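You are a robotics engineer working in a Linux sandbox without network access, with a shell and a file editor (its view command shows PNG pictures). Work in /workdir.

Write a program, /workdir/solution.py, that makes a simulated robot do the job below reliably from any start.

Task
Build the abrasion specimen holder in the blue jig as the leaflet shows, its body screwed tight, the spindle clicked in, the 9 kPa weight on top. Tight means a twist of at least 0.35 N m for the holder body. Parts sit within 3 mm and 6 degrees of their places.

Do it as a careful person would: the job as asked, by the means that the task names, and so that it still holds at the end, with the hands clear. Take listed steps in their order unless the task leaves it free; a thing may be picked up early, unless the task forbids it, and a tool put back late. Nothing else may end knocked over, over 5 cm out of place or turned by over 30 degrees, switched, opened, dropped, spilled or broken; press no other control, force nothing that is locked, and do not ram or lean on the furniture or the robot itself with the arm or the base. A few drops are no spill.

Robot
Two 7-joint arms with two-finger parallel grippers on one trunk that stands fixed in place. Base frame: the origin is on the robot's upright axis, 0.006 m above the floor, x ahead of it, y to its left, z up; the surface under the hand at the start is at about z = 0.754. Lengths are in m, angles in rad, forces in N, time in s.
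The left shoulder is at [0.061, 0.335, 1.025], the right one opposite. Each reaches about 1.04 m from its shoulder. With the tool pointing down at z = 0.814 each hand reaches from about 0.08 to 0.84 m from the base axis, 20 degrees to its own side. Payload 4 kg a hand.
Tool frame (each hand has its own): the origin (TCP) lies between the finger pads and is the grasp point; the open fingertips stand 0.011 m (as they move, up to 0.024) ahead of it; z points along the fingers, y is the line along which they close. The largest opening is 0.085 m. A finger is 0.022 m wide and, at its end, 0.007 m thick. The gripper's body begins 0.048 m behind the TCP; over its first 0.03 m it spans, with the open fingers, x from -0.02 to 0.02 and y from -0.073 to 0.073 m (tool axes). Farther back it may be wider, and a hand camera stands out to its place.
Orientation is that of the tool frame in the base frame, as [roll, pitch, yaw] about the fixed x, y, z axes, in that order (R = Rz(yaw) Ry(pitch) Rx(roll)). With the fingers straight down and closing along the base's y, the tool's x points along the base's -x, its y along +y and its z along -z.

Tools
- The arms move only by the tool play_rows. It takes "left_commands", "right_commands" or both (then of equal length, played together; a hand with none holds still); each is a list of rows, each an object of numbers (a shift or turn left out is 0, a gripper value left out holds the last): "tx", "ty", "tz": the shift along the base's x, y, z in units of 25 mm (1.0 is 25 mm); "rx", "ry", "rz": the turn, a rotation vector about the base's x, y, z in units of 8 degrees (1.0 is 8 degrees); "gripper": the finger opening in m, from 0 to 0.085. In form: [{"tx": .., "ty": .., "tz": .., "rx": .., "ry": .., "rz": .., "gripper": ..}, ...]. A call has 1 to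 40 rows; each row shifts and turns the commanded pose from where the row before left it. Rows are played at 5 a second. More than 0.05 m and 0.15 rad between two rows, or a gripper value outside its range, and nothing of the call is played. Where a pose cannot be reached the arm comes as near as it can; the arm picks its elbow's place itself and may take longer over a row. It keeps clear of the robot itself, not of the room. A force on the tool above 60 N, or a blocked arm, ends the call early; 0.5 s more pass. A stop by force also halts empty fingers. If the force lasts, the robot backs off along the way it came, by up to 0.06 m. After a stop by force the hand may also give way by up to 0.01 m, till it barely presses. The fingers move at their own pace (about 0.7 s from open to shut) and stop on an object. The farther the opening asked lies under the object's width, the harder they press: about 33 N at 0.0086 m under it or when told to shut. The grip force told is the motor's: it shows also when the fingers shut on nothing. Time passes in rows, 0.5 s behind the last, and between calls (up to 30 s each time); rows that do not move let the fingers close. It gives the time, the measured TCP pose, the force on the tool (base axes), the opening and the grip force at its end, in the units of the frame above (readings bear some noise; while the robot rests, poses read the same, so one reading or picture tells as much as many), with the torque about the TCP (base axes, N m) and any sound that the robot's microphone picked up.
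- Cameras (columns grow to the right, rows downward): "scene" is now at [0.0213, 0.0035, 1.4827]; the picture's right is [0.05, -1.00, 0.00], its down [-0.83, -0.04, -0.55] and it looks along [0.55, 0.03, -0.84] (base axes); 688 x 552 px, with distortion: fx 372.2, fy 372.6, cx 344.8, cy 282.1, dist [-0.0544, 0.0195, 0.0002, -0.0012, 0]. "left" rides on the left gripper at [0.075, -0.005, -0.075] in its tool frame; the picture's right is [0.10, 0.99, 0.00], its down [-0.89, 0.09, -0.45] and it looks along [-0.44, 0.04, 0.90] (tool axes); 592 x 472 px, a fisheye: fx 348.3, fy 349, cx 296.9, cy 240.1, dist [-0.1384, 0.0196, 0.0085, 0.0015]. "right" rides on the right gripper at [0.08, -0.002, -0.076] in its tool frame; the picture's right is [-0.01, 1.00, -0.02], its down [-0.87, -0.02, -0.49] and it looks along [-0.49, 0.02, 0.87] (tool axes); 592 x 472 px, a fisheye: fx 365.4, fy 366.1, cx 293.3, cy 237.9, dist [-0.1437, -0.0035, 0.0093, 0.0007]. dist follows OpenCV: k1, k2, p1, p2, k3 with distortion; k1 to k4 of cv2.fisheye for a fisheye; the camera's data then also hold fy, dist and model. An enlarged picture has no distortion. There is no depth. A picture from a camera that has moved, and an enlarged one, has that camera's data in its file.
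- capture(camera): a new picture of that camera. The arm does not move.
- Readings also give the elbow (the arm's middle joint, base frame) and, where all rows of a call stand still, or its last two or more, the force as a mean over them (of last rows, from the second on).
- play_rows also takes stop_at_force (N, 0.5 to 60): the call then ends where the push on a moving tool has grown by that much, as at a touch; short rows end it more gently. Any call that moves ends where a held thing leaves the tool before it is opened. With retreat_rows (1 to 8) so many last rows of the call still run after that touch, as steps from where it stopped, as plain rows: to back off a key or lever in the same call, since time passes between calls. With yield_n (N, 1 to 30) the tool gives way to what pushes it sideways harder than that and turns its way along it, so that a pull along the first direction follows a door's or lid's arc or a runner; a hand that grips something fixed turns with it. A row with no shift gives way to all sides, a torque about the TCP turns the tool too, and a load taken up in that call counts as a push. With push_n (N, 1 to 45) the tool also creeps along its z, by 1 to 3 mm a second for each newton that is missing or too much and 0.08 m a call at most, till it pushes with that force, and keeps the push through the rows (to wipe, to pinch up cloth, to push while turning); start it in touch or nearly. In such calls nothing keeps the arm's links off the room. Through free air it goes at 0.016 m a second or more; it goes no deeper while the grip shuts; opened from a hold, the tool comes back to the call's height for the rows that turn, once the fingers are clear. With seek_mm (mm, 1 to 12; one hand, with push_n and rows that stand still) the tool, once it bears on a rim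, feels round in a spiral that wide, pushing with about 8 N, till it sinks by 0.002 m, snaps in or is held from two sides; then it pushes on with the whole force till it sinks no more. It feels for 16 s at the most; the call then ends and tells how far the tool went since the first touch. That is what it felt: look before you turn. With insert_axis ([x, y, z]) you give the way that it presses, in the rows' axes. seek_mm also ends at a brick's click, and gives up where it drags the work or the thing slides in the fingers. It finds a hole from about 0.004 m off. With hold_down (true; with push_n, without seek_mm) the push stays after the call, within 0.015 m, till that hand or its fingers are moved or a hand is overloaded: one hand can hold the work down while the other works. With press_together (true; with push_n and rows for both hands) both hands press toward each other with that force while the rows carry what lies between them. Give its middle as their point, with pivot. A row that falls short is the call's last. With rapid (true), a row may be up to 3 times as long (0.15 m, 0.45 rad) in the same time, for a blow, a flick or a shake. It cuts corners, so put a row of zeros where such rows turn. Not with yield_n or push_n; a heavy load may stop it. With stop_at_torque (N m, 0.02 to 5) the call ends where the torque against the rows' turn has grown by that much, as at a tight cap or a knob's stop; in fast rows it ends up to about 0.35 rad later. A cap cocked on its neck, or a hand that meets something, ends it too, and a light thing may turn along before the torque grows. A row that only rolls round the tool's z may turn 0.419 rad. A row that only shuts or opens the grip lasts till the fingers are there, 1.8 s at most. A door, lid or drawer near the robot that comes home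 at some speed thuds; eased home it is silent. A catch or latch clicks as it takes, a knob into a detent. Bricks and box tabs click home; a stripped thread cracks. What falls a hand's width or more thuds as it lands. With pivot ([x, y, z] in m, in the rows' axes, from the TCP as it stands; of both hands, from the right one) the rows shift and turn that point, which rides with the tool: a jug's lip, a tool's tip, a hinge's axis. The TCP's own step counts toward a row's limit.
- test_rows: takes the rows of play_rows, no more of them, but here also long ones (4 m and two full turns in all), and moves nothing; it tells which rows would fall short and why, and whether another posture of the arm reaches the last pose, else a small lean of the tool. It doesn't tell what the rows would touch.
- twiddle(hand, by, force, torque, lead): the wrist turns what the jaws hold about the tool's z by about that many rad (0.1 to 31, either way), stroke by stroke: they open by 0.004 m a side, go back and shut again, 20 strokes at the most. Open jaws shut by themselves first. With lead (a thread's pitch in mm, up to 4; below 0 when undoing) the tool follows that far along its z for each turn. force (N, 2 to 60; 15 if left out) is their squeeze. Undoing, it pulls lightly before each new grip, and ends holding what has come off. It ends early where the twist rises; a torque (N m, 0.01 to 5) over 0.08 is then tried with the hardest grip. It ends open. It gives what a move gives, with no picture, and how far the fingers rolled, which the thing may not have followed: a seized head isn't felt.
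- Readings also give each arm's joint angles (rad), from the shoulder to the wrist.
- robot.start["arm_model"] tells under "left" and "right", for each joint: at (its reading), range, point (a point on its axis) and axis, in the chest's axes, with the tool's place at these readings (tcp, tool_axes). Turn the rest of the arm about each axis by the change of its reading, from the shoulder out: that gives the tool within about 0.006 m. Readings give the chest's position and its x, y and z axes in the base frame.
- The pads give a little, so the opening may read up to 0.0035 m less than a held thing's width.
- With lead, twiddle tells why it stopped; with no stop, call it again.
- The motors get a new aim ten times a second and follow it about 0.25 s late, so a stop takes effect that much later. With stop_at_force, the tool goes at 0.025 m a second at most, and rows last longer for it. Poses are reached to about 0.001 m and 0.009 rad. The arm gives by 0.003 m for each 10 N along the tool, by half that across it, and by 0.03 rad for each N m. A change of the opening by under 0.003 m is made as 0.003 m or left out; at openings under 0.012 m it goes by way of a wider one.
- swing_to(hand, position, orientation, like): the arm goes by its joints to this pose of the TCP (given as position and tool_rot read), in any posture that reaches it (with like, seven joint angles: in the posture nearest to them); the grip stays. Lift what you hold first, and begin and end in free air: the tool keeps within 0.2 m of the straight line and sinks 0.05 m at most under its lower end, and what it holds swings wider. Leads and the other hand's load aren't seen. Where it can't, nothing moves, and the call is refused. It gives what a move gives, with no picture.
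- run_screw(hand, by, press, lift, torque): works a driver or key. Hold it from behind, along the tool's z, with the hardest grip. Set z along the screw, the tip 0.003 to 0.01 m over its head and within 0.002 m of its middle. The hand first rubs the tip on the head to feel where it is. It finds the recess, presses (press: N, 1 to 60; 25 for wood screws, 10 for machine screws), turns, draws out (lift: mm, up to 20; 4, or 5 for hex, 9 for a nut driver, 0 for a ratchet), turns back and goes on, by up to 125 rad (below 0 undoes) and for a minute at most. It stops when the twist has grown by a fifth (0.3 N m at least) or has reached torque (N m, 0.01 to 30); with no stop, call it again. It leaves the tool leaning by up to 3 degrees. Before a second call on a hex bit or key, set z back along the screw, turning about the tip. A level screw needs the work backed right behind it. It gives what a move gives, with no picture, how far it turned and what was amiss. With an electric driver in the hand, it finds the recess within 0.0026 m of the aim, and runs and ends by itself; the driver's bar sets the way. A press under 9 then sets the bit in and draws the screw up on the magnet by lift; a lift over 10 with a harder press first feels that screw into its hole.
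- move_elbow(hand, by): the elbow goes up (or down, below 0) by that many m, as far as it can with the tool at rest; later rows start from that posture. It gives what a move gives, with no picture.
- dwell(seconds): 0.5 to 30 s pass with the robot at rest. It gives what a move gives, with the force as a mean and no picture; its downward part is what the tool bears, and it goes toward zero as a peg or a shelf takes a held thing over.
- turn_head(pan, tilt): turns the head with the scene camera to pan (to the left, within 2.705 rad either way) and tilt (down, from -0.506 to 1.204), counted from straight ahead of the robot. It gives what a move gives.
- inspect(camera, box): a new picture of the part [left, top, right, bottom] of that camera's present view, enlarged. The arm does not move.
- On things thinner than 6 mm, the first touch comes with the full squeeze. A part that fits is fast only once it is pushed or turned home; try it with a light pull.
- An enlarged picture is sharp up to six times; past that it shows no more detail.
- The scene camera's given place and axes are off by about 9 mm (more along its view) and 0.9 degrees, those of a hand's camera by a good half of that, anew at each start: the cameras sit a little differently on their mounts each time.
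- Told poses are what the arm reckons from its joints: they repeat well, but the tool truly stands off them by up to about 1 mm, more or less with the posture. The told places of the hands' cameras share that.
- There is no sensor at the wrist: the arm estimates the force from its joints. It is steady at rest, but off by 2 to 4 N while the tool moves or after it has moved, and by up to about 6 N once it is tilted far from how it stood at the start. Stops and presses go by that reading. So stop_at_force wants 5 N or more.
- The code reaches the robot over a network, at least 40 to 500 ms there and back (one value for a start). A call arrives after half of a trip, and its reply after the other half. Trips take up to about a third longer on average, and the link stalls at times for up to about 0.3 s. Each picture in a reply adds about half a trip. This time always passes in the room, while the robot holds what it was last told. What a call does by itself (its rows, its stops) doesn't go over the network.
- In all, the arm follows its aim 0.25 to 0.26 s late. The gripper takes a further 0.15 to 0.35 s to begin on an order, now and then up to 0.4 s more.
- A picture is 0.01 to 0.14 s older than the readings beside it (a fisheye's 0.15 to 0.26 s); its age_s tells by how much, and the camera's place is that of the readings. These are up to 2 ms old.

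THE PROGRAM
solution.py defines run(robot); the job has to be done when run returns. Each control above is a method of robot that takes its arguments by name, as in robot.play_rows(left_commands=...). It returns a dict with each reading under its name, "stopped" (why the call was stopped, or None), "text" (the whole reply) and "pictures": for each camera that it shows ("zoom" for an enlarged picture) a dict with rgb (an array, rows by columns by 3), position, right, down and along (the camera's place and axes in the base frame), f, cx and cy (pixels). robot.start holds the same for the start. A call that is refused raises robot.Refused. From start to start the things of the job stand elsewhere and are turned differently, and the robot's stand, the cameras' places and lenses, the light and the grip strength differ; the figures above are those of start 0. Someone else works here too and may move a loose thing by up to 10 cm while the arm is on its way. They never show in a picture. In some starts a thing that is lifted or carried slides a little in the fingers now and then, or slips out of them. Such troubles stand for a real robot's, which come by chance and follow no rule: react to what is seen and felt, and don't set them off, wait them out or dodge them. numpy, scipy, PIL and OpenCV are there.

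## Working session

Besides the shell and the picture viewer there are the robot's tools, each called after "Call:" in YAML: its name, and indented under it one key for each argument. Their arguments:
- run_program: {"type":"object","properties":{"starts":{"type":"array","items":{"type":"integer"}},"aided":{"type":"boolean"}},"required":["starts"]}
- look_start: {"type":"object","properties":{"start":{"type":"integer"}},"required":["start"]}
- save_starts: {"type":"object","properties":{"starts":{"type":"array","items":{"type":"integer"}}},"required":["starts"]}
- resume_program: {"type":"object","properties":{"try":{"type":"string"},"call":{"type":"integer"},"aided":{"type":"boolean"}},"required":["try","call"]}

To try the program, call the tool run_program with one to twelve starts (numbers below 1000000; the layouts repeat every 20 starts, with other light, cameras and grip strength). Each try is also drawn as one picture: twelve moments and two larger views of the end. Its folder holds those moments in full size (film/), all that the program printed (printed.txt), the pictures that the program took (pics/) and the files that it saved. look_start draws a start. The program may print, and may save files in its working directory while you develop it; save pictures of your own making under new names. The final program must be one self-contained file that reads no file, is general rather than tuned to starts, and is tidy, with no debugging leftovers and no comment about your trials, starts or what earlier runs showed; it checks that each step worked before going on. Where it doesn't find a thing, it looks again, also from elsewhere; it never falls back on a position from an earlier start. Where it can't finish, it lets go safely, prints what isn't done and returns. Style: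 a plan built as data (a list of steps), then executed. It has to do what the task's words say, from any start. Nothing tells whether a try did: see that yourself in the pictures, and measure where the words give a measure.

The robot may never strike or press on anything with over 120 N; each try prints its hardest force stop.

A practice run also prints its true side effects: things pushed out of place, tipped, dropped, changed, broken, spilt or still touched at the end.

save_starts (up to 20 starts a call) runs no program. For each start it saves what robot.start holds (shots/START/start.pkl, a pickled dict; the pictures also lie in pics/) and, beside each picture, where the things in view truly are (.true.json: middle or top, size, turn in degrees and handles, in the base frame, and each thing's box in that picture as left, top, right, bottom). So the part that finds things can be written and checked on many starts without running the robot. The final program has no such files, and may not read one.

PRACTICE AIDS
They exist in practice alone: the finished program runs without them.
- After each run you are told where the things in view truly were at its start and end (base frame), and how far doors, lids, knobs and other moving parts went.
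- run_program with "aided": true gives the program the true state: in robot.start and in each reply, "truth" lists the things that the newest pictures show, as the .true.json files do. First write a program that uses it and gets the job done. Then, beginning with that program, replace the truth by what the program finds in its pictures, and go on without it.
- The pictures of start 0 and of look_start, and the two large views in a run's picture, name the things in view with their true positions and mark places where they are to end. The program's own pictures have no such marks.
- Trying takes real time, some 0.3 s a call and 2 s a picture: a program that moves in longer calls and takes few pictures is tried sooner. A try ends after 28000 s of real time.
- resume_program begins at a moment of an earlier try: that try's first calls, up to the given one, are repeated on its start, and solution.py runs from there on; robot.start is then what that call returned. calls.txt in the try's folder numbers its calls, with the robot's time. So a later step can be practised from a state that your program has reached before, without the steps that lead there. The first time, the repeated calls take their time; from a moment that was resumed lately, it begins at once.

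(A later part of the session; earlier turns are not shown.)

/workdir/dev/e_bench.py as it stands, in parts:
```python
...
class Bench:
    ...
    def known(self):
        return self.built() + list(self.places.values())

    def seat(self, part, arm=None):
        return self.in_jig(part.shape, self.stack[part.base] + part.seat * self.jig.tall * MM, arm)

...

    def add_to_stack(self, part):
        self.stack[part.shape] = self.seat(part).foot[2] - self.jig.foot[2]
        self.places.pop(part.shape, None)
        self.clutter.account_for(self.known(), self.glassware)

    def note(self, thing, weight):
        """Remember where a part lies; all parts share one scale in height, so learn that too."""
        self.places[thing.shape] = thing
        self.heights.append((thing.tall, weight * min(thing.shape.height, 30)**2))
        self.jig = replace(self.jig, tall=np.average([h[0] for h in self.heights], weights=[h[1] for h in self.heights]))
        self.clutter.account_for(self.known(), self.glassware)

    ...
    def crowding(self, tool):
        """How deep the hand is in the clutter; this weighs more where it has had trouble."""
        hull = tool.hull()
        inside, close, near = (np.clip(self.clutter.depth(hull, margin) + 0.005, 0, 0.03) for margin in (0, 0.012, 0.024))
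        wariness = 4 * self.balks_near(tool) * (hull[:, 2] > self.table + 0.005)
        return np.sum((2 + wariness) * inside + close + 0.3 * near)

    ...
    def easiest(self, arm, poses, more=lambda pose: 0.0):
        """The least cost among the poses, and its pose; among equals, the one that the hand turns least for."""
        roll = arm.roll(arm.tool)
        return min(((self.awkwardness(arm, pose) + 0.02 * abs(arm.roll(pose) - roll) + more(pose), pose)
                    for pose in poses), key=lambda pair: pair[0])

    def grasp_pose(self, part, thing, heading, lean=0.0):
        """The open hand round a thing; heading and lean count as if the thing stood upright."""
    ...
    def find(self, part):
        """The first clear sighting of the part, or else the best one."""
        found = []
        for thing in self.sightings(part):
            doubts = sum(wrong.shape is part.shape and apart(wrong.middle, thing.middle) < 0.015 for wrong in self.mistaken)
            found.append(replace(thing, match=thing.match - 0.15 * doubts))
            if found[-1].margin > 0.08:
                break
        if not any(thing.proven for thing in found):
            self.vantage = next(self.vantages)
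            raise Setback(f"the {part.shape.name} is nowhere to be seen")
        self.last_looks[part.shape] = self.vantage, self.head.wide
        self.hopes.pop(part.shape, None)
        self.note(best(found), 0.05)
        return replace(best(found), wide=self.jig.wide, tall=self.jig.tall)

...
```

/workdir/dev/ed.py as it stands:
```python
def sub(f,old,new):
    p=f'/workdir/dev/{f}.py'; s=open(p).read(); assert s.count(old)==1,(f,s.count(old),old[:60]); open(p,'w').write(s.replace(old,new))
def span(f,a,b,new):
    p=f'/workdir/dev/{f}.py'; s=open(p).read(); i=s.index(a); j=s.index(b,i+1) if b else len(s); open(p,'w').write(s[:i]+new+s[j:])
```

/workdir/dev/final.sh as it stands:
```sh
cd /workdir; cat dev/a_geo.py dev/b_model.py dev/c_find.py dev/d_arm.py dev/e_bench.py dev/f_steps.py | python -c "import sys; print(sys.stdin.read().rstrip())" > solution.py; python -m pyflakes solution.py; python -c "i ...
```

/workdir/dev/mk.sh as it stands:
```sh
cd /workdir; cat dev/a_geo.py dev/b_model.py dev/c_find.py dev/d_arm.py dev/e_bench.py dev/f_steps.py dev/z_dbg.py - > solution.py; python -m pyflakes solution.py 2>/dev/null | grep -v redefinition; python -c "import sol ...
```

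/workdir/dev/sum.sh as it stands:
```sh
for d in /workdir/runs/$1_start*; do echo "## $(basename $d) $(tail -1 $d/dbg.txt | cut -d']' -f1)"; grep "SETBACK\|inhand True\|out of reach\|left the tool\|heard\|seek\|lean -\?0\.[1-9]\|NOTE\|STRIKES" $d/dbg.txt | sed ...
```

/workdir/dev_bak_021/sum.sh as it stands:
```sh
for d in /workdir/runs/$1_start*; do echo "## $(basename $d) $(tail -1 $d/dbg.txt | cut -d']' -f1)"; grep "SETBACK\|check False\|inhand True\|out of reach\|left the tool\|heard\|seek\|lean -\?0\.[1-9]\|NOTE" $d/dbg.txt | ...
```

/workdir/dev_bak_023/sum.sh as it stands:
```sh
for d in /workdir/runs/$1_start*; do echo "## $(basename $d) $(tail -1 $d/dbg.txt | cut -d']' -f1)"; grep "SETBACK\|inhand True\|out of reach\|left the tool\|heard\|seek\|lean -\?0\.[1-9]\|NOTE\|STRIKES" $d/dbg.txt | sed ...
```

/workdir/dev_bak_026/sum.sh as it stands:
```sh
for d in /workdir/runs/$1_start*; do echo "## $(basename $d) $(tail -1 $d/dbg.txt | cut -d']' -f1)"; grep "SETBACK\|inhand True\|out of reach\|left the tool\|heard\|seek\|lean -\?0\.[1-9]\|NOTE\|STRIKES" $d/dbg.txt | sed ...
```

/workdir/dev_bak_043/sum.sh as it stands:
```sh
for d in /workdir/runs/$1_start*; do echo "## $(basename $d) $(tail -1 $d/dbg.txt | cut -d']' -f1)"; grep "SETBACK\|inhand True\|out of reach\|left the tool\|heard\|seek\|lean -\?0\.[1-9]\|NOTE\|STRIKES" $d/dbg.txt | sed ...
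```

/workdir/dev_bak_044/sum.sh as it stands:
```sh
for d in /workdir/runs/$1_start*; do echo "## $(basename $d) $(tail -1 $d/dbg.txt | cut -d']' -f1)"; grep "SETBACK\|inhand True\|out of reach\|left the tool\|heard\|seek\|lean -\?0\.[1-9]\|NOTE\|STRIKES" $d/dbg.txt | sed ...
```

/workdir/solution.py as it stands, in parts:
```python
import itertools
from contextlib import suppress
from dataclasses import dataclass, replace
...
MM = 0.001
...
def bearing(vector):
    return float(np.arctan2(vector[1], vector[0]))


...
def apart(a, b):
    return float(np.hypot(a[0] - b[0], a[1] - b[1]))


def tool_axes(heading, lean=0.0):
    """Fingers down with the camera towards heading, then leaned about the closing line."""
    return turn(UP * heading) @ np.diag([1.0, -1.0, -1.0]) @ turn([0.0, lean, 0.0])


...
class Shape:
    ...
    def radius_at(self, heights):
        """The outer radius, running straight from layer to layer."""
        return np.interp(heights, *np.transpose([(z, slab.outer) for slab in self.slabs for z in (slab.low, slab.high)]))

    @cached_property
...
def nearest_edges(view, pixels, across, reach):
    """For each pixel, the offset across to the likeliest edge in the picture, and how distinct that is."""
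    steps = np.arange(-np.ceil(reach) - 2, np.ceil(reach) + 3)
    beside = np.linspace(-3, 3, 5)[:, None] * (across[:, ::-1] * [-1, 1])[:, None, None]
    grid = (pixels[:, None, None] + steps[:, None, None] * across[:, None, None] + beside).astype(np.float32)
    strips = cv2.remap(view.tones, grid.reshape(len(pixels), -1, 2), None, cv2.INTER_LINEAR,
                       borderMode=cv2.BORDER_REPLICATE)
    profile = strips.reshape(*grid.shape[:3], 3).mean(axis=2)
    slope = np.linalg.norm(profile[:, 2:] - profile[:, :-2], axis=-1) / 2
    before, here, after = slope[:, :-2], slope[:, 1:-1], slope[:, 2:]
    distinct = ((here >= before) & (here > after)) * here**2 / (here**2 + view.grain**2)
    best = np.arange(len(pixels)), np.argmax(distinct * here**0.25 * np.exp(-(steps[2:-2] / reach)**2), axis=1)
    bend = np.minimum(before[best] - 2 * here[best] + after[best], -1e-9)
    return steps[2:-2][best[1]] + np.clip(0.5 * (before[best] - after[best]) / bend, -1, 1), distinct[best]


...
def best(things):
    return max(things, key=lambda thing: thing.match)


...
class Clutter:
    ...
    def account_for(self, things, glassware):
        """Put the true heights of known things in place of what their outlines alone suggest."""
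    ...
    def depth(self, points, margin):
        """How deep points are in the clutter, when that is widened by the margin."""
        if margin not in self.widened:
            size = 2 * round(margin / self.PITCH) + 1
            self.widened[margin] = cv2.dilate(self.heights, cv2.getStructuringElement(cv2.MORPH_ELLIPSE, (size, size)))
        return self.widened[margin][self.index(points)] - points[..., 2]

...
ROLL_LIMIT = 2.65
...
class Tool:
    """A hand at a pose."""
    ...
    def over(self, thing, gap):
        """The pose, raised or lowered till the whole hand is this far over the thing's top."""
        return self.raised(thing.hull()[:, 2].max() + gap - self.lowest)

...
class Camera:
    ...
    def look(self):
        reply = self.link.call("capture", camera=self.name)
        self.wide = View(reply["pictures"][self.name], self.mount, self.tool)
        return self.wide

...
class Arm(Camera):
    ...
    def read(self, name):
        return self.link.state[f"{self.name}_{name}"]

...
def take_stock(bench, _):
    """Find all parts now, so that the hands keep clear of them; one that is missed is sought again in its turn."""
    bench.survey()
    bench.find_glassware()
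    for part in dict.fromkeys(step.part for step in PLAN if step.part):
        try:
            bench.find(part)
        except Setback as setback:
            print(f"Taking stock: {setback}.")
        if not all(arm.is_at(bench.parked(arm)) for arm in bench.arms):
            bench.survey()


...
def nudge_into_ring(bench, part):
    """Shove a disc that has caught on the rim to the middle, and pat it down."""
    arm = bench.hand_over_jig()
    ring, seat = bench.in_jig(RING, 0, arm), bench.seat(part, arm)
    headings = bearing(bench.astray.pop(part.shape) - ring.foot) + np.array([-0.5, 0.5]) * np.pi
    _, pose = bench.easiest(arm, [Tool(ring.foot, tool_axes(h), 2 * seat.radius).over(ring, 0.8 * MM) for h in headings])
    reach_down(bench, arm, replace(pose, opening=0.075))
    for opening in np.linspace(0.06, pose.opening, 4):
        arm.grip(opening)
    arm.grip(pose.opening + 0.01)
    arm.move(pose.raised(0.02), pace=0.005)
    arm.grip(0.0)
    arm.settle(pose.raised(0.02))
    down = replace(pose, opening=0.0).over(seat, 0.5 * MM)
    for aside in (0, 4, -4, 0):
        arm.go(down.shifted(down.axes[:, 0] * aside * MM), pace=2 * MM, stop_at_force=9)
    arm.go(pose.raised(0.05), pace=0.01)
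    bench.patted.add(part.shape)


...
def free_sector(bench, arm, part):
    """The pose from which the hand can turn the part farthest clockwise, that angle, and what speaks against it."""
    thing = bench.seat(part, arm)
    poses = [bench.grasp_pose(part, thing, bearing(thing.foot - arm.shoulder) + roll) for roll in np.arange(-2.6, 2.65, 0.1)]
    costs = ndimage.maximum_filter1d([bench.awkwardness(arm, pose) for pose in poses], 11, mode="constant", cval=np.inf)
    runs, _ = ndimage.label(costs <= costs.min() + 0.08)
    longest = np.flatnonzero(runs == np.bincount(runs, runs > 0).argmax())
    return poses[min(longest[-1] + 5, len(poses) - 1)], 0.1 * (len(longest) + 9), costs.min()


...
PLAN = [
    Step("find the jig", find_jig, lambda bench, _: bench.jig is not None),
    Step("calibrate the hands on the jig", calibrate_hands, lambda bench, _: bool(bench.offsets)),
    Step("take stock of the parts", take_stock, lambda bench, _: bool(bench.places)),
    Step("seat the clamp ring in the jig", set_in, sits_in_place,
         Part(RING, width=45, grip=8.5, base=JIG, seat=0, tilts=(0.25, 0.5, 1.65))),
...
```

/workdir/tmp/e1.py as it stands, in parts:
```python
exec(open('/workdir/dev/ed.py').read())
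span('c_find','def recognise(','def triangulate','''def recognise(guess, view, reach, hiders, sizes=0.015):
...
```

```bash
cd /workdir && python - <<'EOF'
exec(open('dev/ed.py').read())
sub('a_geo',"import itertools\n",'''"""Build the abrasion specimen holder in the blue jig.

Each part is modelled as a stack of layers, and is found by fitting that model to the edges in the pictures. The hands'
cameras are first calibrated on the jig. A part is then sought on the table, measured from close by, gripped, looked at
between the fingers and set down under a force guard. PLAN, at the end of the file, lists the steps with their checks;
a step whose check fails is tried again from a fresh look.
"""
import itertools
''')
sub('b_model',"""        return np.interp(heights, *np.transpose([(z, slab.outer) for slab in self.slabs for z in (slab.low, slab.high)]))
""","""        profile = [(z, slab.outer) for slab in self.slabs for z in (slab.low, slab.high)]
        return np.interp(heights, *np.transpose(profile))
""")
sub('e_bench',"""        self.jig = replace(self.jig, tall=np.average([h[0] for h in self.heights], weights=[h[1] for h in self.heights]))
""","""        scales, weights = np.transpose(self.heights)
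        self.jig = replace(self.jig, tall=np.average(scales, weights=weights))
""")
sub('e_bench',"""        inside, close, near = (np.clip(self.clutter.depth(hull, margin) + 0.005, 0, 0.03) for margin in (0, 0.012, 0.024))
""","""        inside, close, near = (np.clip(self.clutter.depth(hull, margin) + 0.005, 0, 0.03)
                               for margin in (0, 0.012, 0.024))
""")
sub('e_bench',"""            doubts = sum(wrong.shape is part.shape and apart(wrong.middle, thing.middle) < 0.015 for wrong in self.mistaken)
""","""            doubts = sum(wrong.shape is part.shape and apart(wrong.middle, thing.middle) < 0.015
                         for wrong in self.mistaken)
""")
sub('f_steps',"""    _, pose = bench.easiest(arm, [Tool(ring.foot, tool_axes(h), 2 * seat.radius).over(ring, 0.8 * MM) for h in headings])
""","""    poses = [Tool(ring.foot, tool_axes(heading), 2 * seat.radius).over(ring, 0.8 * MM) for heading in headings]
    _, pose = bench.easiest(arm, poses)
""")
sub('f_steps',"""    poses = [bench.grasp_pose(part, thing, bearing(thing.foot - arm.shoulder) + roll) for roll in np.arange(-2.6, 2.65, 0.1)]
""","""    headings = bearing(thing.foot - arm.shoulder) + np.arange(-2.6, ROLL_LIMIT, 0.1)
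    poses = [bench.grasp_pose(part, thing, heading) for heading in headings]
""")
s=open('dev/e_bench.py').read().replace("self.clutter.account_for(self.known(), self.glassware)","self.update_map()"); open('dev/e_bench.py','w').write(s)
sub('e_bench',"    def add_to_stack(self, part):","""    def update_map(self):
        self.clutter.account_for(self.known(), self.glassware)

    def add_to_stack(self, part):""")
sub('f_steps',"""            except Setback as setback:
                print(f"While trying""","""            except (Setback, ValueError) as setback:
                print(f"While trying""")
sub('b_model',"""    best = np.arange(len(pixels)), np.argmax(distinct * here**0.25 * np.exp(-(steps[2:-2] / reach)**2), axis=1)
    bend = np.minimum(before[best] - 2 * here[best] + after[best], -1e-9)
    return steps[2:-2][best[1]] + np.clip(0.5 * (before[best] - after[best]) / bend, -1, 1), distinct[best]""","""    peak = np.arange(len(pixels)), np.argmax(distinct * here**0.25 * np.exp(-(steps[2:-2] / reach)**2), axis=1)
    bend = np.minimum(before[peak] - 2 * here[peak] + after[peak], -1e-9)
    return steps[2:-2][peak[1]] + np.clip(0.5 * (before[peak] - after[peak]) / bend, -1, 1), distinct[peak]""")
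EOF
sed -i 's/python -m pyflakes solution.py; //' dev/final.sh; sh dev/final.sh; sh dev/mk.sh </dev/null
```

```text
1866 solution.py
```

Call:
run_program:
  starts: [80,81,82,83,84,86,87,90,91,95,96,98]

```text
start 80: the program ran to its end; ended at 586 s after 377 calls; force stops 0; side effects: none; picture: runs/046_start80/film.png
truly, at the start (base frame, m): clamp ring middle [0.434, 0.087, 0.763], turned 32.0 degrees; cloth specimen middle [0.583, 0.218, 0.78], turned -99.0 degrees; foam disc middle [0.594, 0.284, 0.781], turned -99.0 degrees; brass insert middle [0.384, 0.18, 0.768], turned -34.0 degrees; thin loading weight middle [0.607, -0.146, 0.765], turned -100.0 degrees; holder body middle [0.513, -0.147, 0.775], turned -165.0 degrees; holder spindle middle [0.575, 0.165, 0.824], turned -99.0 degrees; disc stand middle [0.585, 0.23, 0.77], turned -99.0 degrees; small spray bottle middle [0.674, 0.444, 0.874], turned 84.0 degrees; thick loading weight middle [0.537, -0.243, 0.77], turned -66.0 degrees; label middle [0.444, 0.554, 0.834], turned -80.0 degrees; label feeder middle [0.489, 0.562, 0.794], turned -80.0 degrees; leaflet middle [0.843, 0.088, 0.896], turned -92.0 degrees
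truly, at the end (base frame, m): clamp ring middle [0.568, 0.037, 0.774], turned 39.0 degrees; thin loading weight middle [0.568, 0.037, 0.884], turned -90.0 degrees; holder body middle [0.568, 0.037, 0.795], turned -100.0 degrees; holder spindle middle [0.568, 0.037, 0.854], turned -109.0 degrees; label middle [0.444, 0.554, 0.834], turned -80.0 degrees; label feeder middle [0.489, 0.562, 0.794], turned -80.0 degrees; small spray bottle middle [0.674, 0.444, 0.874], turned 84.0 degrees
truly, parts that move: blue mailer right lid wing turns from 90 (shut) to 0 (open) degrees: 0 at the start, 0 to 0 on the way, 0 at the end
The holder is built.

start 81: the program ran to its end; ended at 734 s after 499 calls; force stops 0; side effects: none; picture: runs/046_start81/film.png
truly, at the start (base frame, m): clamp ring middle [0.603, -0.068, 0.699], turned -11.0 degrees; cloth specimen middle [0.49, 0.122, 0.715], turned -85.0 degrees; foam disc middle [0.485, 0.183, 0.716], turned -85.0 degrees; brass insert middle [0.494, -0.222, 0.703], turned -42.0 degrees; thin loading weight middle [0.427, -0.06, 0.701], turned 118.0 degrees; holder body middle [0.392, 0.211, 0.71], turned 109.0 degrees; holder spindle middle [0.51, 0.064, 0.755], turned -109.0 degrees; label middle [0.56, 0.423, 0.763], turned -101.0 degrees; label feeder middle [0.601, 0.415, 0.726], turned -101.0 degrees; reagent jar middle [0.656, 0.118, 0.753], turned -123.0 degrees; disc stand middle [0.489, 0.133, 0.705], turned -85.0 degrees; leaflet middle [0.802, -0.182, 0.819], turned -112.0 degrees; thick loading weight middle [0.35, -0.326, 0.705], turned -70.0 degrees; blue mailer right inner wall middle [0.591, 0.576, 0.691], turned to 0.0 degrees (shut 90.0, open 0.0); blue mailer right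 wall top middle [0.595, 0.607, 0.691], turned to 0.0 degrees (shut 90.0, open 0.0)
truly, at the end (base frame, m): clamp ring middle [0.493, -0.095, 0.709], turned 17.0 degrees; thin loading weight middle [0.494, -0.095, 0.82], turned 168.0 degrees; holder body middle [0.493, -0.095, 0.731], turned -87.0 degrees; holder spindle middle [0.493, -0.095, 0.79], turned -119.0 degrees; label middle [0.56, 0.423, 0.763], turned -101.0 degrees; thick loading weight middle [0.35, -0.326, 0.705], turned -70.0 degrees; label feeder middle [0.601, 0.415, 0.726], turned -101.0 degrees
truly, parts that move: blue mailer right inner wall turns from 90 (shut) to 0 (open) degrees: 0 at the start, 0 to 0 on the way, 0 at the end; blue mailer right wall top turns from 90 (shut) to 0 (open) degrees: 0 at the start, 0 to 0 on the way, 0 at the end
While trying to seat the clamp ring in the jig: stopped in row 6 (right hand): the held thing left the tool; the commanded pose is now the measured one.
While trying to set the holder body on the ring: stopped in row 4 (left hand): the held thing left the tool; the commanded pose is now the measured one.
While trying to set the holder body on the ring: stopped in row 5 (left hand): the held thing left the tool; the commanded pose is now the measured one.
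The holder is built.

start 82: the program ran to its end; ended at 591 s after 386 calls; force stops 0; side effects: none; picture: runs/046_start82/film.png
truly, at the start (base frame, m): clamp ring middle [0.257, 0.02, 0.835], turned 139.0 degrees; cloth specimen middle [0.447, 0.183, 0.852], turned -79.0 degrees; foam disc middle [0.434, 0.245, 0.853], turned -79.0 degrees; brass insert middle [0.297, -0.084, 0.839], turned -25.0 degrees; thin loading weight middle [0.407, -0.152, 0.837], turned -60.0 degrees; holder body middle [0.344, 0.289, 0.846], turned -141.0 degrees; holder spindle middle [0.437, 0.114, 0.892], turned 10.0 degrees; disc stand middle [0.444, 0.194, 0.842], turned -79.0 degrees; label middle [0.499, 0.532, 0.905], turned -100.0 degrees; label feeder middle [0.544, 0.524, 0.865], turned -100.0 degrees; leaflet middle [0.721, -0.028, 0.967], turned -98.0 degrees; thick loading weight middle [0.301, -0.278, 0.842], turned -60.0 degrees; lab bottle middle [0.777, 0.36, 0.901], turned -156.0 degrees; lab beaker middle [0.47, -0.375, 0.876], turned 148.0 degrees
truly, at the end (base frame, m): clamp ring middle [0.438, -0.027, 0.846], turned 140.0 degrees; thin loading weight middle [0.438, -0.026, 0.96], turned -55.0 degrees; holder body middle [0.438, -0.027, 0.868], turned -90.0 degrees; holder spindle middle [0.438, -0.027, 0.929], turned 0.0 degrees; label middle [0.499, 0.532, 0.905], turned -100.0 degrees; lab beaker middle [0.47, -0.375, 0.876], turned 148.0 degrees; label feeder middle [0.544, 0.524, 0.865], turned -100.0 degrees; thick loading weight middle [0.301, -0.278, 0.842], turned -60.0 degrees; disc stand middle [0.444, 0.194, 0.842], turned -79.0 degrees
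The holder is built.

start 83: the program ran to its end; ended at 592 s after 393 calls; force stops 0; side effects: none; picture: runs/046_start83/film.png
truly, at the start (base frame, m): clamp ring middle [0.518, 0.033, 0.703], turned -66.0 degrees; cloth specimen middle [0.625, 0.107, 0.718], turned -108.0 degrees; foam disc middle [0.645, 0.17, 0.719], turned -108.0 degrees; brass insert middle [0.368, -0.268, 0.707], turned -12.0 degrees; thin loading weight middle [0.432, -0.163, 0.704], turned -125.0 degrees; holder body middle [0.503, -0.258, 0.713], turned 96.0 degrees; holder spindle middle [0.609, 0.057, 0.76], turned -108.0 degrees; label middle [0.513, 0.398, 0.767], turned -89.0 degrees; label feeder middle [0.555, 0.399, 0.731], turned -89.0 degrees; disc stand middle [0.629, 0.119, 0.709], turned -108.0 degrees; thick loading weight middle [0.471, -0.345, 0.71], turned -115.0 degrees; conical flask middle [0.671, -0.357, 0.765], turned 27.0 degrees; reagent jar middle [0.836, 0.351, 0.757], turned -34.0 degrees; blue mailer right lid wing middle [0.53, 0.506, 0.696], turned to 0.0 degrees (shut 90.0, open 0.0); blue mailer right back ear middle [0.456, 0.542, 0.696], turned to 0.0 degrees (shut 90.0, open 0.0); blue mailer tuck flap middle [0.648, 0.551, 0.696], turned to -0.0 degrees (shut 90.0, open 0.0)
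truly, at the end (base frame, m): clamp ring middle [0.556, -0.098, 0.712], turned -89.0 degrees; thin loading weight middle [0.556, -0.098, 0.817], turned -115.0 degrees; holder body middle [0.556, -0.098, 0.733], turned -102.0 degrees; holder spindle middle [0.556, -0.098, 0.788], turned -117.0 degrees; label middle [0.513, 0.398, 0.767], turned -89.0 degrees; blue mailer right inner wall middle [0.349, 0.524, 0.696], turned to 0.0 degrees (shut 90.0, open 0.0); blue mailer right wall top middle [0.366, 0.551, 0.696], turned to 0.0 degrees (shut 90.0, open 0.0); thick loading weight middle [0.471, -0.345, 0.71], turned -115.0 degrees; blue mailer right outer wall middle [0.383, 0.578, 0.696], turned to -0.0 degrees (shut 90.0, open 0.0); label feeder middle [0.555, 0.399, 0.731], turned -89.0 degrees; blue mailer right back ear middle [0.456, 0.542, 0.696], turned to 0.0 degrees (shut 90.0, open 0.0); blue mailer right lid wing middle [0.53, 0.506, 0.696], turned to 0.0 degrees (shut 90.0, open 0.0); blue mailer right front ear middle [0.321, 0.629, 0.696], turned to -0.0 degrees (shut 90.0, open 0.0); blue mailer back wall middle [0.517, 0.635, 0.696], turned to -0.0 degrees (shut 90.0, open 0.0); blue mailer middle [0.448, 0.679, 0.696], turned -123.0 degrees
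truly, parts that move: blue mailer right lid wing turns from 90 (shut) to 0 (open) degrees: 0 at the start, 0 to 0 on the way, 0 at the end; blue mailer right back ear turns from 90 (shut) to 0 (open) degrees: 0 at the start, 0 to 0 on the way, 0 at the end; blue mailer tuck flap turns from 90 (shut) to 0 (open) degrees: -0 at the start, -0 to -0 on the way, -0 at the end; blue mailer right inner wall turns from 90 (shut) to 0 (open) degrees: 0 at the start, 0 to 0 on the way, 0 at the end; blue mailer right wall top turns from 90 (shut) to 0 (open) degrees: 0 at the start, 0 to 0 on the way, 0 at the end; blue mailer right outer wall turns from 90 (shut) to 0 (open) degrees: -0 at the start, -0 to -0 on the way, -0 at the end; blue mailer right front ear turns from 90 (shut) to 0 (open) degrees: -0 at the start, -0 to -0 on the way, -0 at the end; blue mailer back wall turns from 90 (shut) to 0 (open) degrees: -0 at the start, -0 to -0 on the way, -0 at the end
The holder is built.

start 84: the program ran to its end; ended at 720 s after 459 calls; force stops 0; side effects: none; picture: runs/046_start84/film.png
truly, at the start (base frame, m): clamp ring middle [0.652, -0.232, 0.765], turned 38.0 degrees; cloth specimen middle [0.575, 0.051, 0.781], turned -120.0 degrees; foam disc middle [0.608, 0.108, 0.782], turned -120.0 degrees; brass insert middle [0.787, -0.342, 0.769], turned -71.0 degrees; thin loading weight middle [0.656, 0.237, 0.767], turned 119.0 degrees; holder body middle [0.588, -0.081, 0.776], turned -41.0 degrees; holder spindle middle [0.549, 0.007, 0.824], turned -114.0 degrees; label middle [0.627, 0.382, 0.834], turned -84.0 degrees; disc stand middle [0.581, 0.062, 0.771], turned -120.0 degrees; label feeder middle [0.671, 0.387, 0.795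], turned -84.0 degrees; thick loading weight middle [0.654, -0.383, 0.772], turned -106.0 degrees; blue mailer right inner wall middle [0.48, 0.527, 0.758], turned to 0.0 degrees (shut 90.0, open 0.0)
truly, at the end (base frame, m): clamp ring middle [0.713, -0.124, 0.775], turned -25.0 degrees; thin loading weight middle [0.713, -0.124, 0.883], turned 129.0 degrees; holder body middle [0.713, -0.124, 0.796], turned -77.0 degrees; holder spindle middle [0.713, -0.124, 0.854], turned -143.0 degrees; blue mailer right inner wall middle [0.48, 0.527, 0.758], turned to 0.0 degrees (shut 90.0, open 0.0); label middle [0.627, 0.382, 0.834], turned -84.0 degrees; blue mailer right wall top middle [0.487, 0.56, 0.758], turned to 0.0 degrees (shut 90.0, open 0.0); blue mailer right front ear middle [0.411, 0.619, 0.758], turned to -0.0 degrees (shut 90.0, open 0.0); blue mailer right outer wall middle [0.493, 0.594, 0.758], turned to -0.0 degrees (shut 90.0, open 0.0); blue mailer right back ear middle [0.579, 0.587, 0.758], turned to 0.0 degrees (shut 90.0, open 0.0)
truly, parts that move: blue mailer right inner wall turns from 90 (shut) to 0 (open) degrees: 0 at the start, 0 to 0 on the way, 0 at the end; blue mailer right wall top turns from 90 (shut) to 0 (open) degrees: 0 at the start, 0 to 0 on the way, 0 at the end; blue mailer right front ear turns from 90 (shut) to 0 (open) degrees: -0 at the start, -0 to -0 on the way, -0 at the end; blue mailer right outer wall turns from 90 (shut) to 0 (open) degrees: -0 at the start, -0 to -0 on the way, -0 at the end; blue mailer right back ear turns from 90 (shut) to 0 (open) degrees: 0 at the start, 0 to 0 on the way, 0 at the end; blue mailer right lid wing turns from 90 (shut) to 0 (open) degrees: 0 at the start, 0 to 0 on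 the way, 0 at the end
While trying to seat the clamp ring in the jig: the clamp ring is not where it was seen.
The holder is built.

start 86: the program ran to its end; ended at 763 s after 411 calls; force stops 0; side effects: none; picture: runs/046_start86/film.png
truly, at the start (base frame, m): clamp ring middle [0.267, 0.023, 0.658], turned 25.0 degrees; cloth specimen middle [0.333, 0.234, 0.673], turned -67.0 degrees; foam disc middle [0.309, 0.289, 0.674], turned -67.0 degrees; brass insert middle [0.215, 0.244, 0.662], turned -118.0 degrees; thin loading weight middle [0.263, 0.101, 0.66], turned 162.0 degrees; holder body middle [0.487, 0.119, 0.668], turned 167.0 degrees; holder spindle middle [0.351, 0.191, 0.713], turned -46.0 degrees; leaflet middle [0.658, 0.12, 0.772], turned -82.0 degrees; thick loading weight middle [0.348, -0.116, 0.664], turned -128.0 degrees; conical flask middle [0.528, 0.51, 0.717], turned 45.0 degrees; label middle [0.32, 0.506, 0.719], turned -83.0 degrees; label feeder middle [0.359, 0.511, 0.685], turned -83.0 degrees; disc stand middle [0.328, 0.244, 0.664], turned -67.0 degrees; blue mailer right inner wall middle [0.392, 0.648, 0.651], turned to 0.0 degrees (shut 90.0, open 0.0); blue mailer right wall top middle [0.371, 0.669, 0.651], turned to 0.0 degrees (shut 90.0, open 0.0); blue mailer right outer wall middle [0.349, 0.69, 0.651], turned to -0.0 degrees (shut 90.0, open 0.0)
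truly, at the end (base frame, m): clamp ring middle [0.403, 0.087, 0.668], turned 37.0 degrees; thin loading weight middle [0.403, 0.087, 0.767], turned -148.0 degrees; holder body middle [0.403, 0.087, 0.687], turned -71.0 degrees; holder spindle middle [0.403, 0.087, 0.74], turned -53.0 degrees; label middle [0.32, 0.506, 0.719], turned -83.0 degrees; label feeder middle [0.359, 0.511, 0.685], turned -83.0 degrees; conical flask middle [0.528, 0.51, 0.717], turned 45.0 degrees
truly, parts that move: blue mailer right inner wall turns from 90 (shut) to 0 (open) degrees: 0 at the start, 0 to 0 on the way, 0 at the end; blue mailer right wall top turns from 90 (shut) to 0 (open) degrees: 0 at the start, 0 to 0 on the way, 0 at the end; blue mailer right outer wall turns from 90 (shut) to 0 (open) degrees: -0 at the start, -0 to -0 on the way, -0 at the end; blue mailer right front ear turns from 90 (shut) to 0 (open) degrees: -0 at the start, -0 to -0 on the way, -0 at the end; blue mailer front wall turns from 90 (shut) to 0 (open) degrees: 0 at the start, 0 to 0 on the way, 0 at the end
The holder is built.

start 87: the program ran to its end; ended at 613 s after 405 calls; force stops 0; side effects: none; picture: runs/046_start87/film.png
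truly, at the start (base frame, m): clamp ring middle [0.636, -0.217, 0.685], turned -80.0 degrees; cloth specimen middle [0.592, 0.172, 0.7], turned -65.0 degrees; foam disc middle [0.565, 0.229, 0.701], turned -65.0 degrees; brass insert middle [0.398, 0.134, 0.689], turned 81.0 degrees; thin loading weight middle [0.659, 0.032, 0.687], turned 93.0 degrees; holder body middle [0.467, 0.108, 0.695], turned -43.0 degrees; holder spindle middle [0.595, 0.118, 0.736], turned -28.0 degrees; thick loading weight middle [0.533, -0.285, 0.691], turned -22.0 degrees; label middle [0.478, 0.441, 0.747], turned -82.0 degrees; small spray bottle middle [0.793, -0.249, 0.782], turned 45.0 degrees; steel wash pot middle [0.675, 0.42, 0.733], turned 38.0 degrees; label feeder middle [0.517, 0.447, 0.712], turned -82.0 degrees; disc stand middle [0.587, 0.183, 0.691], turned -65.0 degrees; leaflet middle [0.819, 0.07, 0.801], turned -90.0 degrees
truly, at the end (base frame, m): clamp ring middle [0.579, -0.048, 0.695], turned -82.0 degrees; thin loading weight middle [0.579, -0.048, 0.795], turned 40.0 degrees; holder body middle [0.579, -0.048, 0.714], turned -24.0 degrees; holder spindle middle [0.579, -0.048, 0.768], turned -38.0 degrees; label middle [0.478, 0.441, 0.747], turned -82.0 degrees; label feeder middle [0.517, 0.447, 0.712], turned -82.0 degrees
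truly, parts that move: blue mailer right inner wall turns from 90 (shut) to 0 (open) degrees: 0 at the start, 0 to 0 on the way, 0 at the end; blue mailer right wall top turns from 90 (shut) to 0 (open) degrees: 0 at the start, 0 to 0 on the way, 0 at the end; blue mailer right front ear turns from 90 (shut) to 0 (open) degrees: -0 at the start, -0 to -0 on the way, -0 at the end
The holder is built.

start 90: the program ran to its end; ended at 603 s after 398 calls; force stops 0; side effects: none; picture: runs/046_start90/film.png
truly, at the start (base frame, m): clamp ring middle [0.398, -0.009, 0.768], turned 168.0 degrees; cloth specimen middle [0.511, 0.237, 0.784], turned -88.0 degrees; foam disc middle [0.508, 0.303, 0.784], turned -88.0 degrees; brass insert middle [0.609, -0.184, 0.773], turned -96.0 degrees; thin loading weight middle [0.442, 0.364, 0.77], turned 66.0 degrees; holder body middle [0.557, 0.112, 0.779], turned -2.0 degrees; holder spindle middle [0.497, 0.173, 0.82], turned -29.0 degrees; label middle [0.476, 0.525, 0.832], turned -89.0 degrees; label feeder middle [0.517, 0.526, 0.796], turned -89.0 degrees; thick loading weight middle [0.433, -0.211, 0.776], turned -148.0 degrees; blue mailer right inner wall middle [0.537, 0.65, 0.761], turned to 0.0 degrees (shut 90.0, open 0.0); blue mailer right front ear middle [0.436, 0.684, 0.761], turned to -0.0 degrees (shut 90.0, open 0.0); blue mailer right wall top middle [0.525, 0.679, 0.761], turned to 0.0 degrees (shut 90.0, open 0.0); disc stand middle [0.51, 0.249, 0.774], turned -88.0 degrees; blue mailer right outer wall middle [0.512, 0.708, 0.761], turned to -0.0 degrees (shut 90.0, open 0.0); conical flask middle [0.746, 0.418, 0.83], turned 172.0 degrees
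truly, at the end (base frame, m): clamp ring middle [0.518, 0.028, 0.778], turned 150.0 degrees; thin loading weight middle [0.517, 0.027, 0.881], turned 16.0 degrees; holder body middle [0.518, 0.028, 0.798], turned -31.0 degrees; holder spindle middle [0.518, 0.028, 0.853], turned -44.0 degrees; label middle [0.476, 0.525, 0.832], turned -89.0 degrees; label feeder middle [0.517, 0.526, 0.796], turned -89.0 degrees
truly, parts that move: blue mailer right inner wall turns from 90 (shut) to 0 (open) degrees: 0 at the start, 0 to 0 on the way, 0 at the end; blue mailer right front ear turns from 90 (shut) to 0 (open) degrees: -0 at the start, -0 to -0 on the way, -0 at the end; blue mailer right wall top turns from 90 (shut) to 0 (open) degrees: 0 at the start, 0 to 0 on the way, 0 at the end; blue mailer right outer wall turns from 90 (shut) to 0 (open) degrees: -0 at the start, -0 to -0 on the way, -0 at the end; blue mailer right back ear turns from 90 (shut) to 0 (open) degrees: 0 at the start, 0 to 0 on the way, 0 at the end; blue mailer front wall turns from 90 (shut) to 0 (open) degrees: -0 at the start, -0 to -0 on the way, -0 at the end
The holder is built.

start 91: the program ran to its end; ended at 602 s after 433 calls; force stops 0; side effects: none; picture: runs/046_start91/film.png
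truly, at the start (base frame, m): clamp ring middle [0.312, -0.231, 0.671], turned 45.0 degrees; cloth specimen middle [0.495, -0.08, 0.685], turned -133.0 degrees; foam disc middle [0.535, -0.038, 0.686], turned -133.0 degrees; brass insert middle [0.304, -0.002, 0.675], turned 50.0 degrees; thin loading weight middle [0.379, -0.088, 0.672], turned 36.0 degrees; holder body middle [0.314, -0.383, 0.681], turned 173.0 degrees; holder spindle middle [0.464, -0.113, 0.724], turned -133.0 degrees; label middle [0.481, 0.253, 0.736], turned -105.0 degrees; conical flask middle [0.67, 0.149, 0.733], turned -165.0 degrees; label feeder middle [0.521, 0.243, 0.699], turned -105.0 degrees; reagent jar middle [0.661, -0.574, 0.726], turned -31.0 degrees; disc stand middle [0.503, -0.072, 0.676], turned -133.0 degrees; leaflet middle [0.678, -0.244, 0.791], turned -110.0 degrees; thick loading weight middle [0.251, -0.431, 0.679], turned -76.0 degrees; crease tester load arm middle [0.934, -0.441, 1.026], turned to 90.0 degrees (shut 0.0, open 90.0)
truly, at the end (base frame, m): clamp ring middle [0.388, -0.222, 0.68], turned 13.0 degrees; thin loading weight middle [0.388, -0.223, 0.777], turned 27.0 degrees; holder body middle [0.388, -0.222, 0.699], turned 73.0 degrees; holder spindle middle [0.388, -0.222, 0.751], turned -144.0 degrees; label middle [0.481, 0.253, 0.736], turned -105.0 degrees; thick loading weight middle [0.251, -0.431, 0.679], turned -76.0 degrees; blue mailer right front ear middle [0.47, 0.459, 0.664], turned to -0.0 degrees (shut 90.0, open 0.0); blue mailer front wall middle [0.424, 0.559, 0.664], turned to 0.0 degrees (shut 90.0, open 0.0)
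truly, parts that move: crease tester load arm turns from 0 (shut) to 90 (open) degrees: 90 at the start, 90 to 90 on the way, 90 at the end; blue mailer right front ear turns from 90 (shut) to 0 (open) degrees: -0 at the start, -0 to -0 on the way, -0 at the end; blue mailer front wall turns from 90 (shut) to 0 (open) degrees: 0 at the start, 0 to 0 on the way, 0 at the end; blue mailer right inner wall turns from 90 (shut) to 0 (open) degrees: 0 at the start, 0 to 0 on the way, 0 at the end; blue mailer right wall top turns from 90 (shut) to 0 (open) degrees: 0 at the start, 0 to 0 on the way, 0 at the end
While trying to lay the cloth specimen in the ring: the cloth specimen hung askew between the fingers.
The holder is built.

start 95: the program ran to its end; ended at 649 s after 381 calls; force stops 0; side effects: none; picture: runs/046_start95/film.png
truly, at the start (base frame, m): clamp ring middle [0.639, -0.077, 0.725], turned -83.0 degrees; cloth specimen middle [0.528, 0.192, 0.739], turned -113.0 degrees; foam disc middle [0.551, 0.248, 0.74], turned -113.0 degrees; brass insert middle [0.425, 0.127, 0.729], turned 0.0 degrees; thin loading weight middle [0.613, -0.251, 0.726], turned 19.0 degrees; holder body middle [0.644, 0.036, 0.734], turned 90.0 degrees; holder spindle middle [0.509, 0.149, 0.777], turned -113.0 degrees; thick loading weight middle [0.518, -0.293, 0.732], turned -57.0 degrees; disc stand middle [0.532, 0.203, 0.73], turned -113.0 degrees; label middle [0.473, 0.461, 0.79], turned -84.0 degrees; label feeder middle [0.514, 0.466, 0.753], turned -84.0 degrees; leaflet middle [0.849, -0.017, 0.845], turned -96.0 degrees; conical flask middle [0.842, 0.371, 0.787], turned -124.0 degrees
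truly, at the end (base frame, m): clamp ring middle [0.557, -0.04, 0.734], turned -85.0 degrees; thin loading weight middle [0.557, -0.04, 0.83], turned 49.0 degrees; holder body middle [0.557, -0.04, 0.753], turned 90.0 degrees; holder spindle middle [0.557, -0.04, 0.804], turned -122.0 degrees; label middle [0.473, 0.461, 0.79], turned -84.0 degrees; label feeder middle [0.514, 0.466, 0.753], turned -84.0 degrees; thick loading weight middle [0.518, -0.293, 0.732], turned -57.0 degrees; blue mailer right front ear middle [0.369, 0.653, 0.718], turned to -0.0 degrees (shut 90.0, open 0.0); blue mailer right inner wall middle [0.475, 0.641, 0.718], turned to 0.0 degrees (shut 90.0, open 0.0); blue mailer right wall top middle [0.457, 0.667, 0.718], turned to 0.0 degrees (shut 90.0, open 0.0); blue mailer right outer wall middle [0.438, 0.692, 0.718], turned to -0.0 degrees (shut 90.0, open 0.0)
truly, parts that move: blue mailer right front ear turns from 90 (shut) to 0 (open) degrees: -0 at the start, -0 to -0 on the way, -0 at the end; blue mailer right inner wall turns from 90 (shut) to 0 (open) degrees: 0 at the start, 0 to 0 on the way, 0 at the end; blue mailer right wall top turns from 90 (shut) to 0 (open) degrees: 0 at the start, 0 to 0 on the way, 0 at the end; blue mailer right outer wall turns from 90 (shut) to 0 (open) degrees: -0 at the start, -0 to -0 on the way, -0 at the end
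The holder is built.

start 96: the program ran to its end; ended at 742 s after 479 calls; force stops 0; side effects: none; picture: runs/046_start96/film.png
truly, at the start (base frame, m): clamp ring middle [0.461, 0.168, 0.777], turned -139.0 degrees; cloth specimen middle [0.623, 0.084, 0.795], turned -106.0 degrees; foam disc middle [0.64, 0.146, 0.796], turned -106.0 degrees; brass insert middle [0.445, 0.079, 0.782], turned 111.0 degrees; thin loading weight middle [0.584, -0.198, 0.779], turned 132.0 degrees; holder body middle [0.516, -0.14, 0.789], turned -35.0 degrees; holder spindle middle [0.595, 0.048, 0.837], turned 82.0 degrees; conical flask middle [0.563, 0.263, 0.843], turned -61.0 degrees; thick loading weight middle [0.573, -0.319, 0.784], turned -128.0 degrees; label middle [0.504, 0.395, 0.846], turned -81.0 degrees; disc stand middle [0.626, 0.096, 0.784], turned -106.0 degrees; label feeder middle [0.548, 0.402, 0.806], turned -81.0 degrees; blue mailer right lid wing middle [0.549, 0.509, 0.769], turned to 0.0 degrees (shut 90.0, open 0.0); leaflet middle [0.85, 0.001, 0.906], turned -78.0 degrees; blue mailer right inner wall middle [0.355, 0.491, 0.769], turned to 0.0 degrees (shut 90.0, open 0.0); blue mailer right back ear middle [0.464, 0.532, 0.769], turned to 0.0 degrees (shut 90.0, open 0.0)
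truly, at the end (base frame, m): clamp ring middle [0.609, -0.079, 0.788], turned 97.0 degrees; thin loading weight middle [0.609, -0.078, 0.908], turned 142.0 degrees; holder body middle [0.609, -0.079, 0.812], turned -126.0 degrees; holder spindle middle [0.609, -0.079, 0.876], turned 73.0 degrees; label middle [0.504, 0.395, 0.846], turned -81.0 degrees; blue mailer right inner wall middle [0.355, 0.491, 0.769], turned to 0.0 degrees (shut 90.0, open 0.0); blue mailer right wall top middle [0.367, 0.523, 0.769], turned to 0.0 degrees (shut 90.0, open 0.0); blue mailer right outer wall middle [0.38, 0.555, 0.769], turned to -0.0 degrees (shut 90.0, open 0.0); label feeder middle [0.548, 0.402, 0.806], turned -81.0 degrees; blue mailer right back ear middle [0.464, 0.532, 0.769], turned to 0.0 degrees (shut 90.0, open 0.0); blue mailer right front ear middle [0.304, 0.596, 0.769], turned to -0.0 degrees (shut 90.0, open 0.0); blue mailer right lid wing middle [0.549, 0.509, 0.769], turned to 0.0 degrees (shut 90.0, open 0.0); conical flask middle [0.563, 0.263, 0.843], turned -61.0 degrees; thick loading weight middle [0.573, -0.319, 0.784], turned -128.0 degrees; blue mailer middle [0.429, 0.675, 0.769], turned -112.0 degrees; blue mailer back wall middle [0.51, 0.642, 0.769], turned to -0.0 degrees (shut 90.0, open 0.0)
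truly, parts that move: blue mailer right lid wing turns from 90 (shut) to 0 (open) degrees: 0 at the start, 0 to 0 on the way, 0 at the end; blue mailer right inner wall turns from 90 (shut) to 0 (open) degrees: 0 at the start, 0 to 0 on the way, 0 at the end; blue mailer right back ear turns from 90 (shut) to 0 (open) degrees: 0 at the start, 0 to 0 on the way, 0 at the end; blue mailer right wall top turns from 90 (shut) to 0 (open) degrees: 0 at the start, 0 to 0 on the way, 0 at the end; blue mailer right outer wall turns from 90 (shut) to 0 (open) degrees: -0 at the start, -0 to -0 on the way, -0 at the end; blue mailer right front ear turns from 90 (shut) to 0 (open) degrees: -0 at the start, -0 to -0 on the way, -0 at the end; blue mailer tuck flap turns from 90 (shut) to 0 (open) degrees: -0 at the start, -0 to -0 on the way, -0 at the end; blue mailer back wall turns from 90 (shut) to 0 (open) degrees: -0 at the start, -0 to -0 on the way, -0 at the end
While trying to set the brass insert on the foam: stopped in row 8 (right hand): the held thing left the tool; the commanded pose is now the measured one.
The holder is built.

start 98: the program ran to its end; ended at 586 s after 397 calls; force stops 0; side effects: none; picture: runs/046_start98/film.png
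truly, at the start (base frame, m): clamp ring middle [0.384, -0.314, 0.635], turned -159.0 degrees; cloth specimen middle [0.547, 0.029, 0.65], turned -91.0 degrees; foam disc middle [0.548, 0.092, 0.651], turned -91.0 degrees; brass insert middle [0.295, -0.094, 0.639], turned 171.0 degrees; thin loading weight middle [0.417, 0.066, 0.637], turned 115.0 degrees; holder body middle [0.395, -0.074, 0.645], turned 106.0 degrees; holder spindle middle [0.53, -0.031, 0.687], turned -94.0 degrees; reagent jar middle [0.59, -0.375, 0.687], turned -158.0 degrees; label middle [0.527, 0.29, 0.696], turned -104.0 degrees; leaflet middle [0.743, -0.108, 0.749], turned -113.0 degrees; label feeder middle [0.566, 0.281, 0.661], turned -104.0 degrees; disc stand middle [0.547, 0.041, 0.641], turned -91.0 degrees; thick loading weight middle [0.323, -0.345, 0.64], turned -56.0 degrees; lab bottle middle [0.84, 0.222, 0.692], turned 53.0 degrees
truly, at the end (base frame, m): clamp ring middle [0.45, -0.147, 0.644], turned -166.0 degrees; thin loading weight middle [0.45, -0.148, 0.747], turned 115.0 degrees; holder body middle [0.45, -0.147, 0.665], turned -108.0 degrees; holder spindle middle [0.45, -0.147, 0.72], turned -104.0 degrees; label middle [0.527, 0.29, 0.696], turned -104.0 degrees; thick loading weight middle [0.323, -0.345, 0.64], turned -56.0 degrees; blue mailer right front ear middle [0.46, 0.491, 0.628], turned to -0.0 degrees (shut 90.0, open 0.0); reagent jar middle [0.59, -0.375, 0.687], turned -158.0 degrees
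truly, parts that move: blue mailer right front ear turns from 90 (shut) to 0 (open) degrees: -0 at the start, -0 to -0 on the way, -0 at the end; blue mailer right inner wall turns from 90 (shut) to 0 (open) degrees: 0 at the start, 0 to 0 on the way, 0 at the end; blue mailer right wall top turns from 90 (shut) to 0 (open) degrees: 0 at the start, 0 to 0 on the way, 0 at the end; blue mailer right outer wall turns from 90 (shut) to 0 (open) degrees: -0 at the start, -0 to -0 on the way, -0 at the end
The holder is built.
```

```bash
cd /workdir; sh dev/sum.sh 046 14 150 | grep -v "heard.*snap"
```

```text
## 046_start80 [374 t577 c56 r858
## 046_start81 [496 t723 c62 r1022
[20 t22] NOTE glass [beaker 0.72 [0.67 0.11]]
[53 t73] NOTE glass [beaker 0.67 [0.67 0.12]]
[81 t125] NOTE glass [beaker 0.68 [0.67 0.12]]
[128 t179]   call {} [stopped in row 6 (right hand): the held thing left the tool]
[128 t179] SETBACK stopped in row 6 (right hand): the held thing left the tool; the commanded pose is now the measured one [set_in, lower, line_up, tr
[285 t396]   call {} [stopped in row 4 (left hand): the held thing left the tool]
[285 t396] SETBACK stopped in row 4 (left hand): the held thing left the tool; the commanded pose is now the measured one [set_in, lower, line_up, tra
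[325 t444]   call {} [stopped in row 5 (left hand): the held thing left the tool]
[325 t444] SETBACK stopped in row 5 (left hand): the held thing left the tool; the commanded pose is now the measured one [set_in, lower, line_up, tra
[368 t494] inhand True body m0.75 at [493.  -95.3 748.4] tilt 0.4 w0.958 t1.023 held [ 0.76 -0.04 28.31] near 0.30 wide 0.75 open 0.0524 38.3
## 046_start82 [383 t584 c52 r869
[2 t4]   call {} [left hand out of reach, approached as far as the arm can: row 7 (row 7: joint 6, 7 at its end (1 is at the shoulder); short by 0.003
[21 t22] NOTE glass [beaker 0.86 [ 0.48 -0.36]]
[55 t74] NOTE glass [beaker 0.86 [ 0.47 -0.37]]
[83 t126] NOTE glass [beaker 0.86 [ 0.47 -0.37]]
## 046_start83 [390 t585 c52 r857
## 046_start84 [456 t711 c53 r1041
[84 t118] SETBACK the ring is not where it was seen [set_in, fetch, measure]
[171 t253] grasp right roll -0.17 lean 0.15 at -0  awk 0.20 
[176 t263] grasp right roll 0.21 lean 0.15 at -0  awk 0.16 
[206 t313] grasp right roll -0.74 lean 0.15 at 21  awk 0.30 
[212 t323] grasp right roll -0.73 lean 0.15 at 21  awk 0.34 
[386 t593] grasp right roll -2.11 lean -0.15 at 79  awk 0.16 
[391 t602] grasp right roll -2.11 lean -0.15 at 79  awk 0.20 
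[412 t636] grasp right roll -1.99 lean -0.15 at 80  awk 0.29 
[433 t667] grasp right roll -0.08 lean 0.45 at 10  awk 0.62 
[438 t678] grasp right roll -0.08 lean 0.45 at 10  awk 0.63 
## 046_start86 [408 t754 c49 r1002
[21 t20] NOTE glass [flask 0.85 [0.53 0.51]]
[58 t91] NOTE glass [flask 0.82 [0.53 0.51]]
[88 t157] NOTE glass [flask 0.81 [0.53 0.51]]
[179 t306] grasp left roll 2.25 lean 0.15 at 0  awk 0.21 
[184 t317] grasp left roll 2.25 lean 0.15 at 0  awk 0.23 
[208 t357] grasp left roll -0.11 lean -0.30 at 23  awk 0.46 
[215 t374] grasp left roll -0.11 lean -0.30 at 23  awk 0.48 
## 046_start87 [402 t603 c52 r918
[231 t326]   call {push_n: 10, seek_mm: 3, insert_axis: [0, 0, -1]} [the left tool went since the first touch: [0.0001, -0.0003, 0.0]]
[234 t330] inhand True insert m0.77 at [579.4 -48.4 719.7] tilt 0.4 w0.977 t0.930 held [ 0.07 -0.18 40.51] near 0.52 wide 0.77 open 0.0133 36.2
## 046_start90 [395 t595 c56 r869
[20 t16] NOTE glass [flask 0.85 [0.75 0.42]]
[56 t74] NOTE glass [flask 0.82 [0.75 0.42]]
[87 t132] NOTE glass [flask 0.82 [0.75 0.42]]
[266 t371] inhand True body m0.70 at [557.8 112.6 776.4] tilt 0.6 w1.041 t0.966 held [-0.68 -0.23 26.47] near 0.46 wide 0.70 open 0.0569 32.5
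[334 t504] inhand True spindle m0.71 at [496.6 172.3 782. ] tilt 0.2 w1.037 t0.957 held [ -0.36  -0.23 102.11] near 0.40 wide 0.71 open 0.0079 40.0
## 046_start91 [430 t596 c53 r901
[20 t16] NOTE glass [flask 0.84 [0.68 0.14]]
[53 t64] NOTE glass [flask 0.86 [0.67 0.15], flask 0.75 [0.66 0.15]]
[83 t117] NOTE glass [flask 0.87 [0.67 0.15]]
[157 t205] SETBACK the cloth hung askew  [lay_in, fetch]
[254 t337] inhand True insert m0.78 at [302.4  -2.  680.6] tilt 0.4 w0.902 t0.917 held [-1.09  0.16 38.67] near 0.64 wide 0.78 open 0.0123 29.4
[271 t359] grasp right roll 0.30 lean -0.15 at 8  awk 0.30 
[275 t366] grasp right roll 0.16 lean -0.15 at 8  awk 0.28 
## 046_start95 [378 t638 c50 r889
[20 t22] NOTE glass [flask 0.84 [0.84 0.37]]
[53 t82] NOTE glass [flask 0.85 [0.84 0.37]]
[81 t140] NOTE glass [flask 0.81 [0.84 0.38]]
## 046_start96 [477 t736 c52 r999
[20 t22] NOTE glass [flask 0.77 [0.56 0.28]]
[62 t88] NOTE glass [flask 0.79 [0.56 0.26]]
[98 t150] NOTE glass [flask 0.79 [0.56 0.26]]
[154 t219] grasp left roll 2.28 lean -0.15 at -1  awk 0.76 
[163 t241] grasp left roll 2.28 lean -0.15 at -1  awk 0.77 
[194 t282] grasp left roll -2.61 lean -0.15 at -1  awk 0.54 
[204 t311] grasp left roll -2.61 lean -0.15 at -1  awk 0.49 
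[245 t376]   call {} [stopped in row 8 (right hand): the held thing left the tool]
[245 t376] SETBACK stopped in row 8 (right hand): the held thing left the tool; the commanded pose is now the measured one [set_in, fetch, move]
## 046_start98 [394 t577 c53 r821
[21 t23] NOTE glass [beaker 0.70 [ 0.59 -0.38]]
[58 t77] NOTE glass [beaker 0.69 [ 0.6  -0.38]]
[87 t128] NOTE glass [beaker 0.70 [ 0.6  -0.38]]
```

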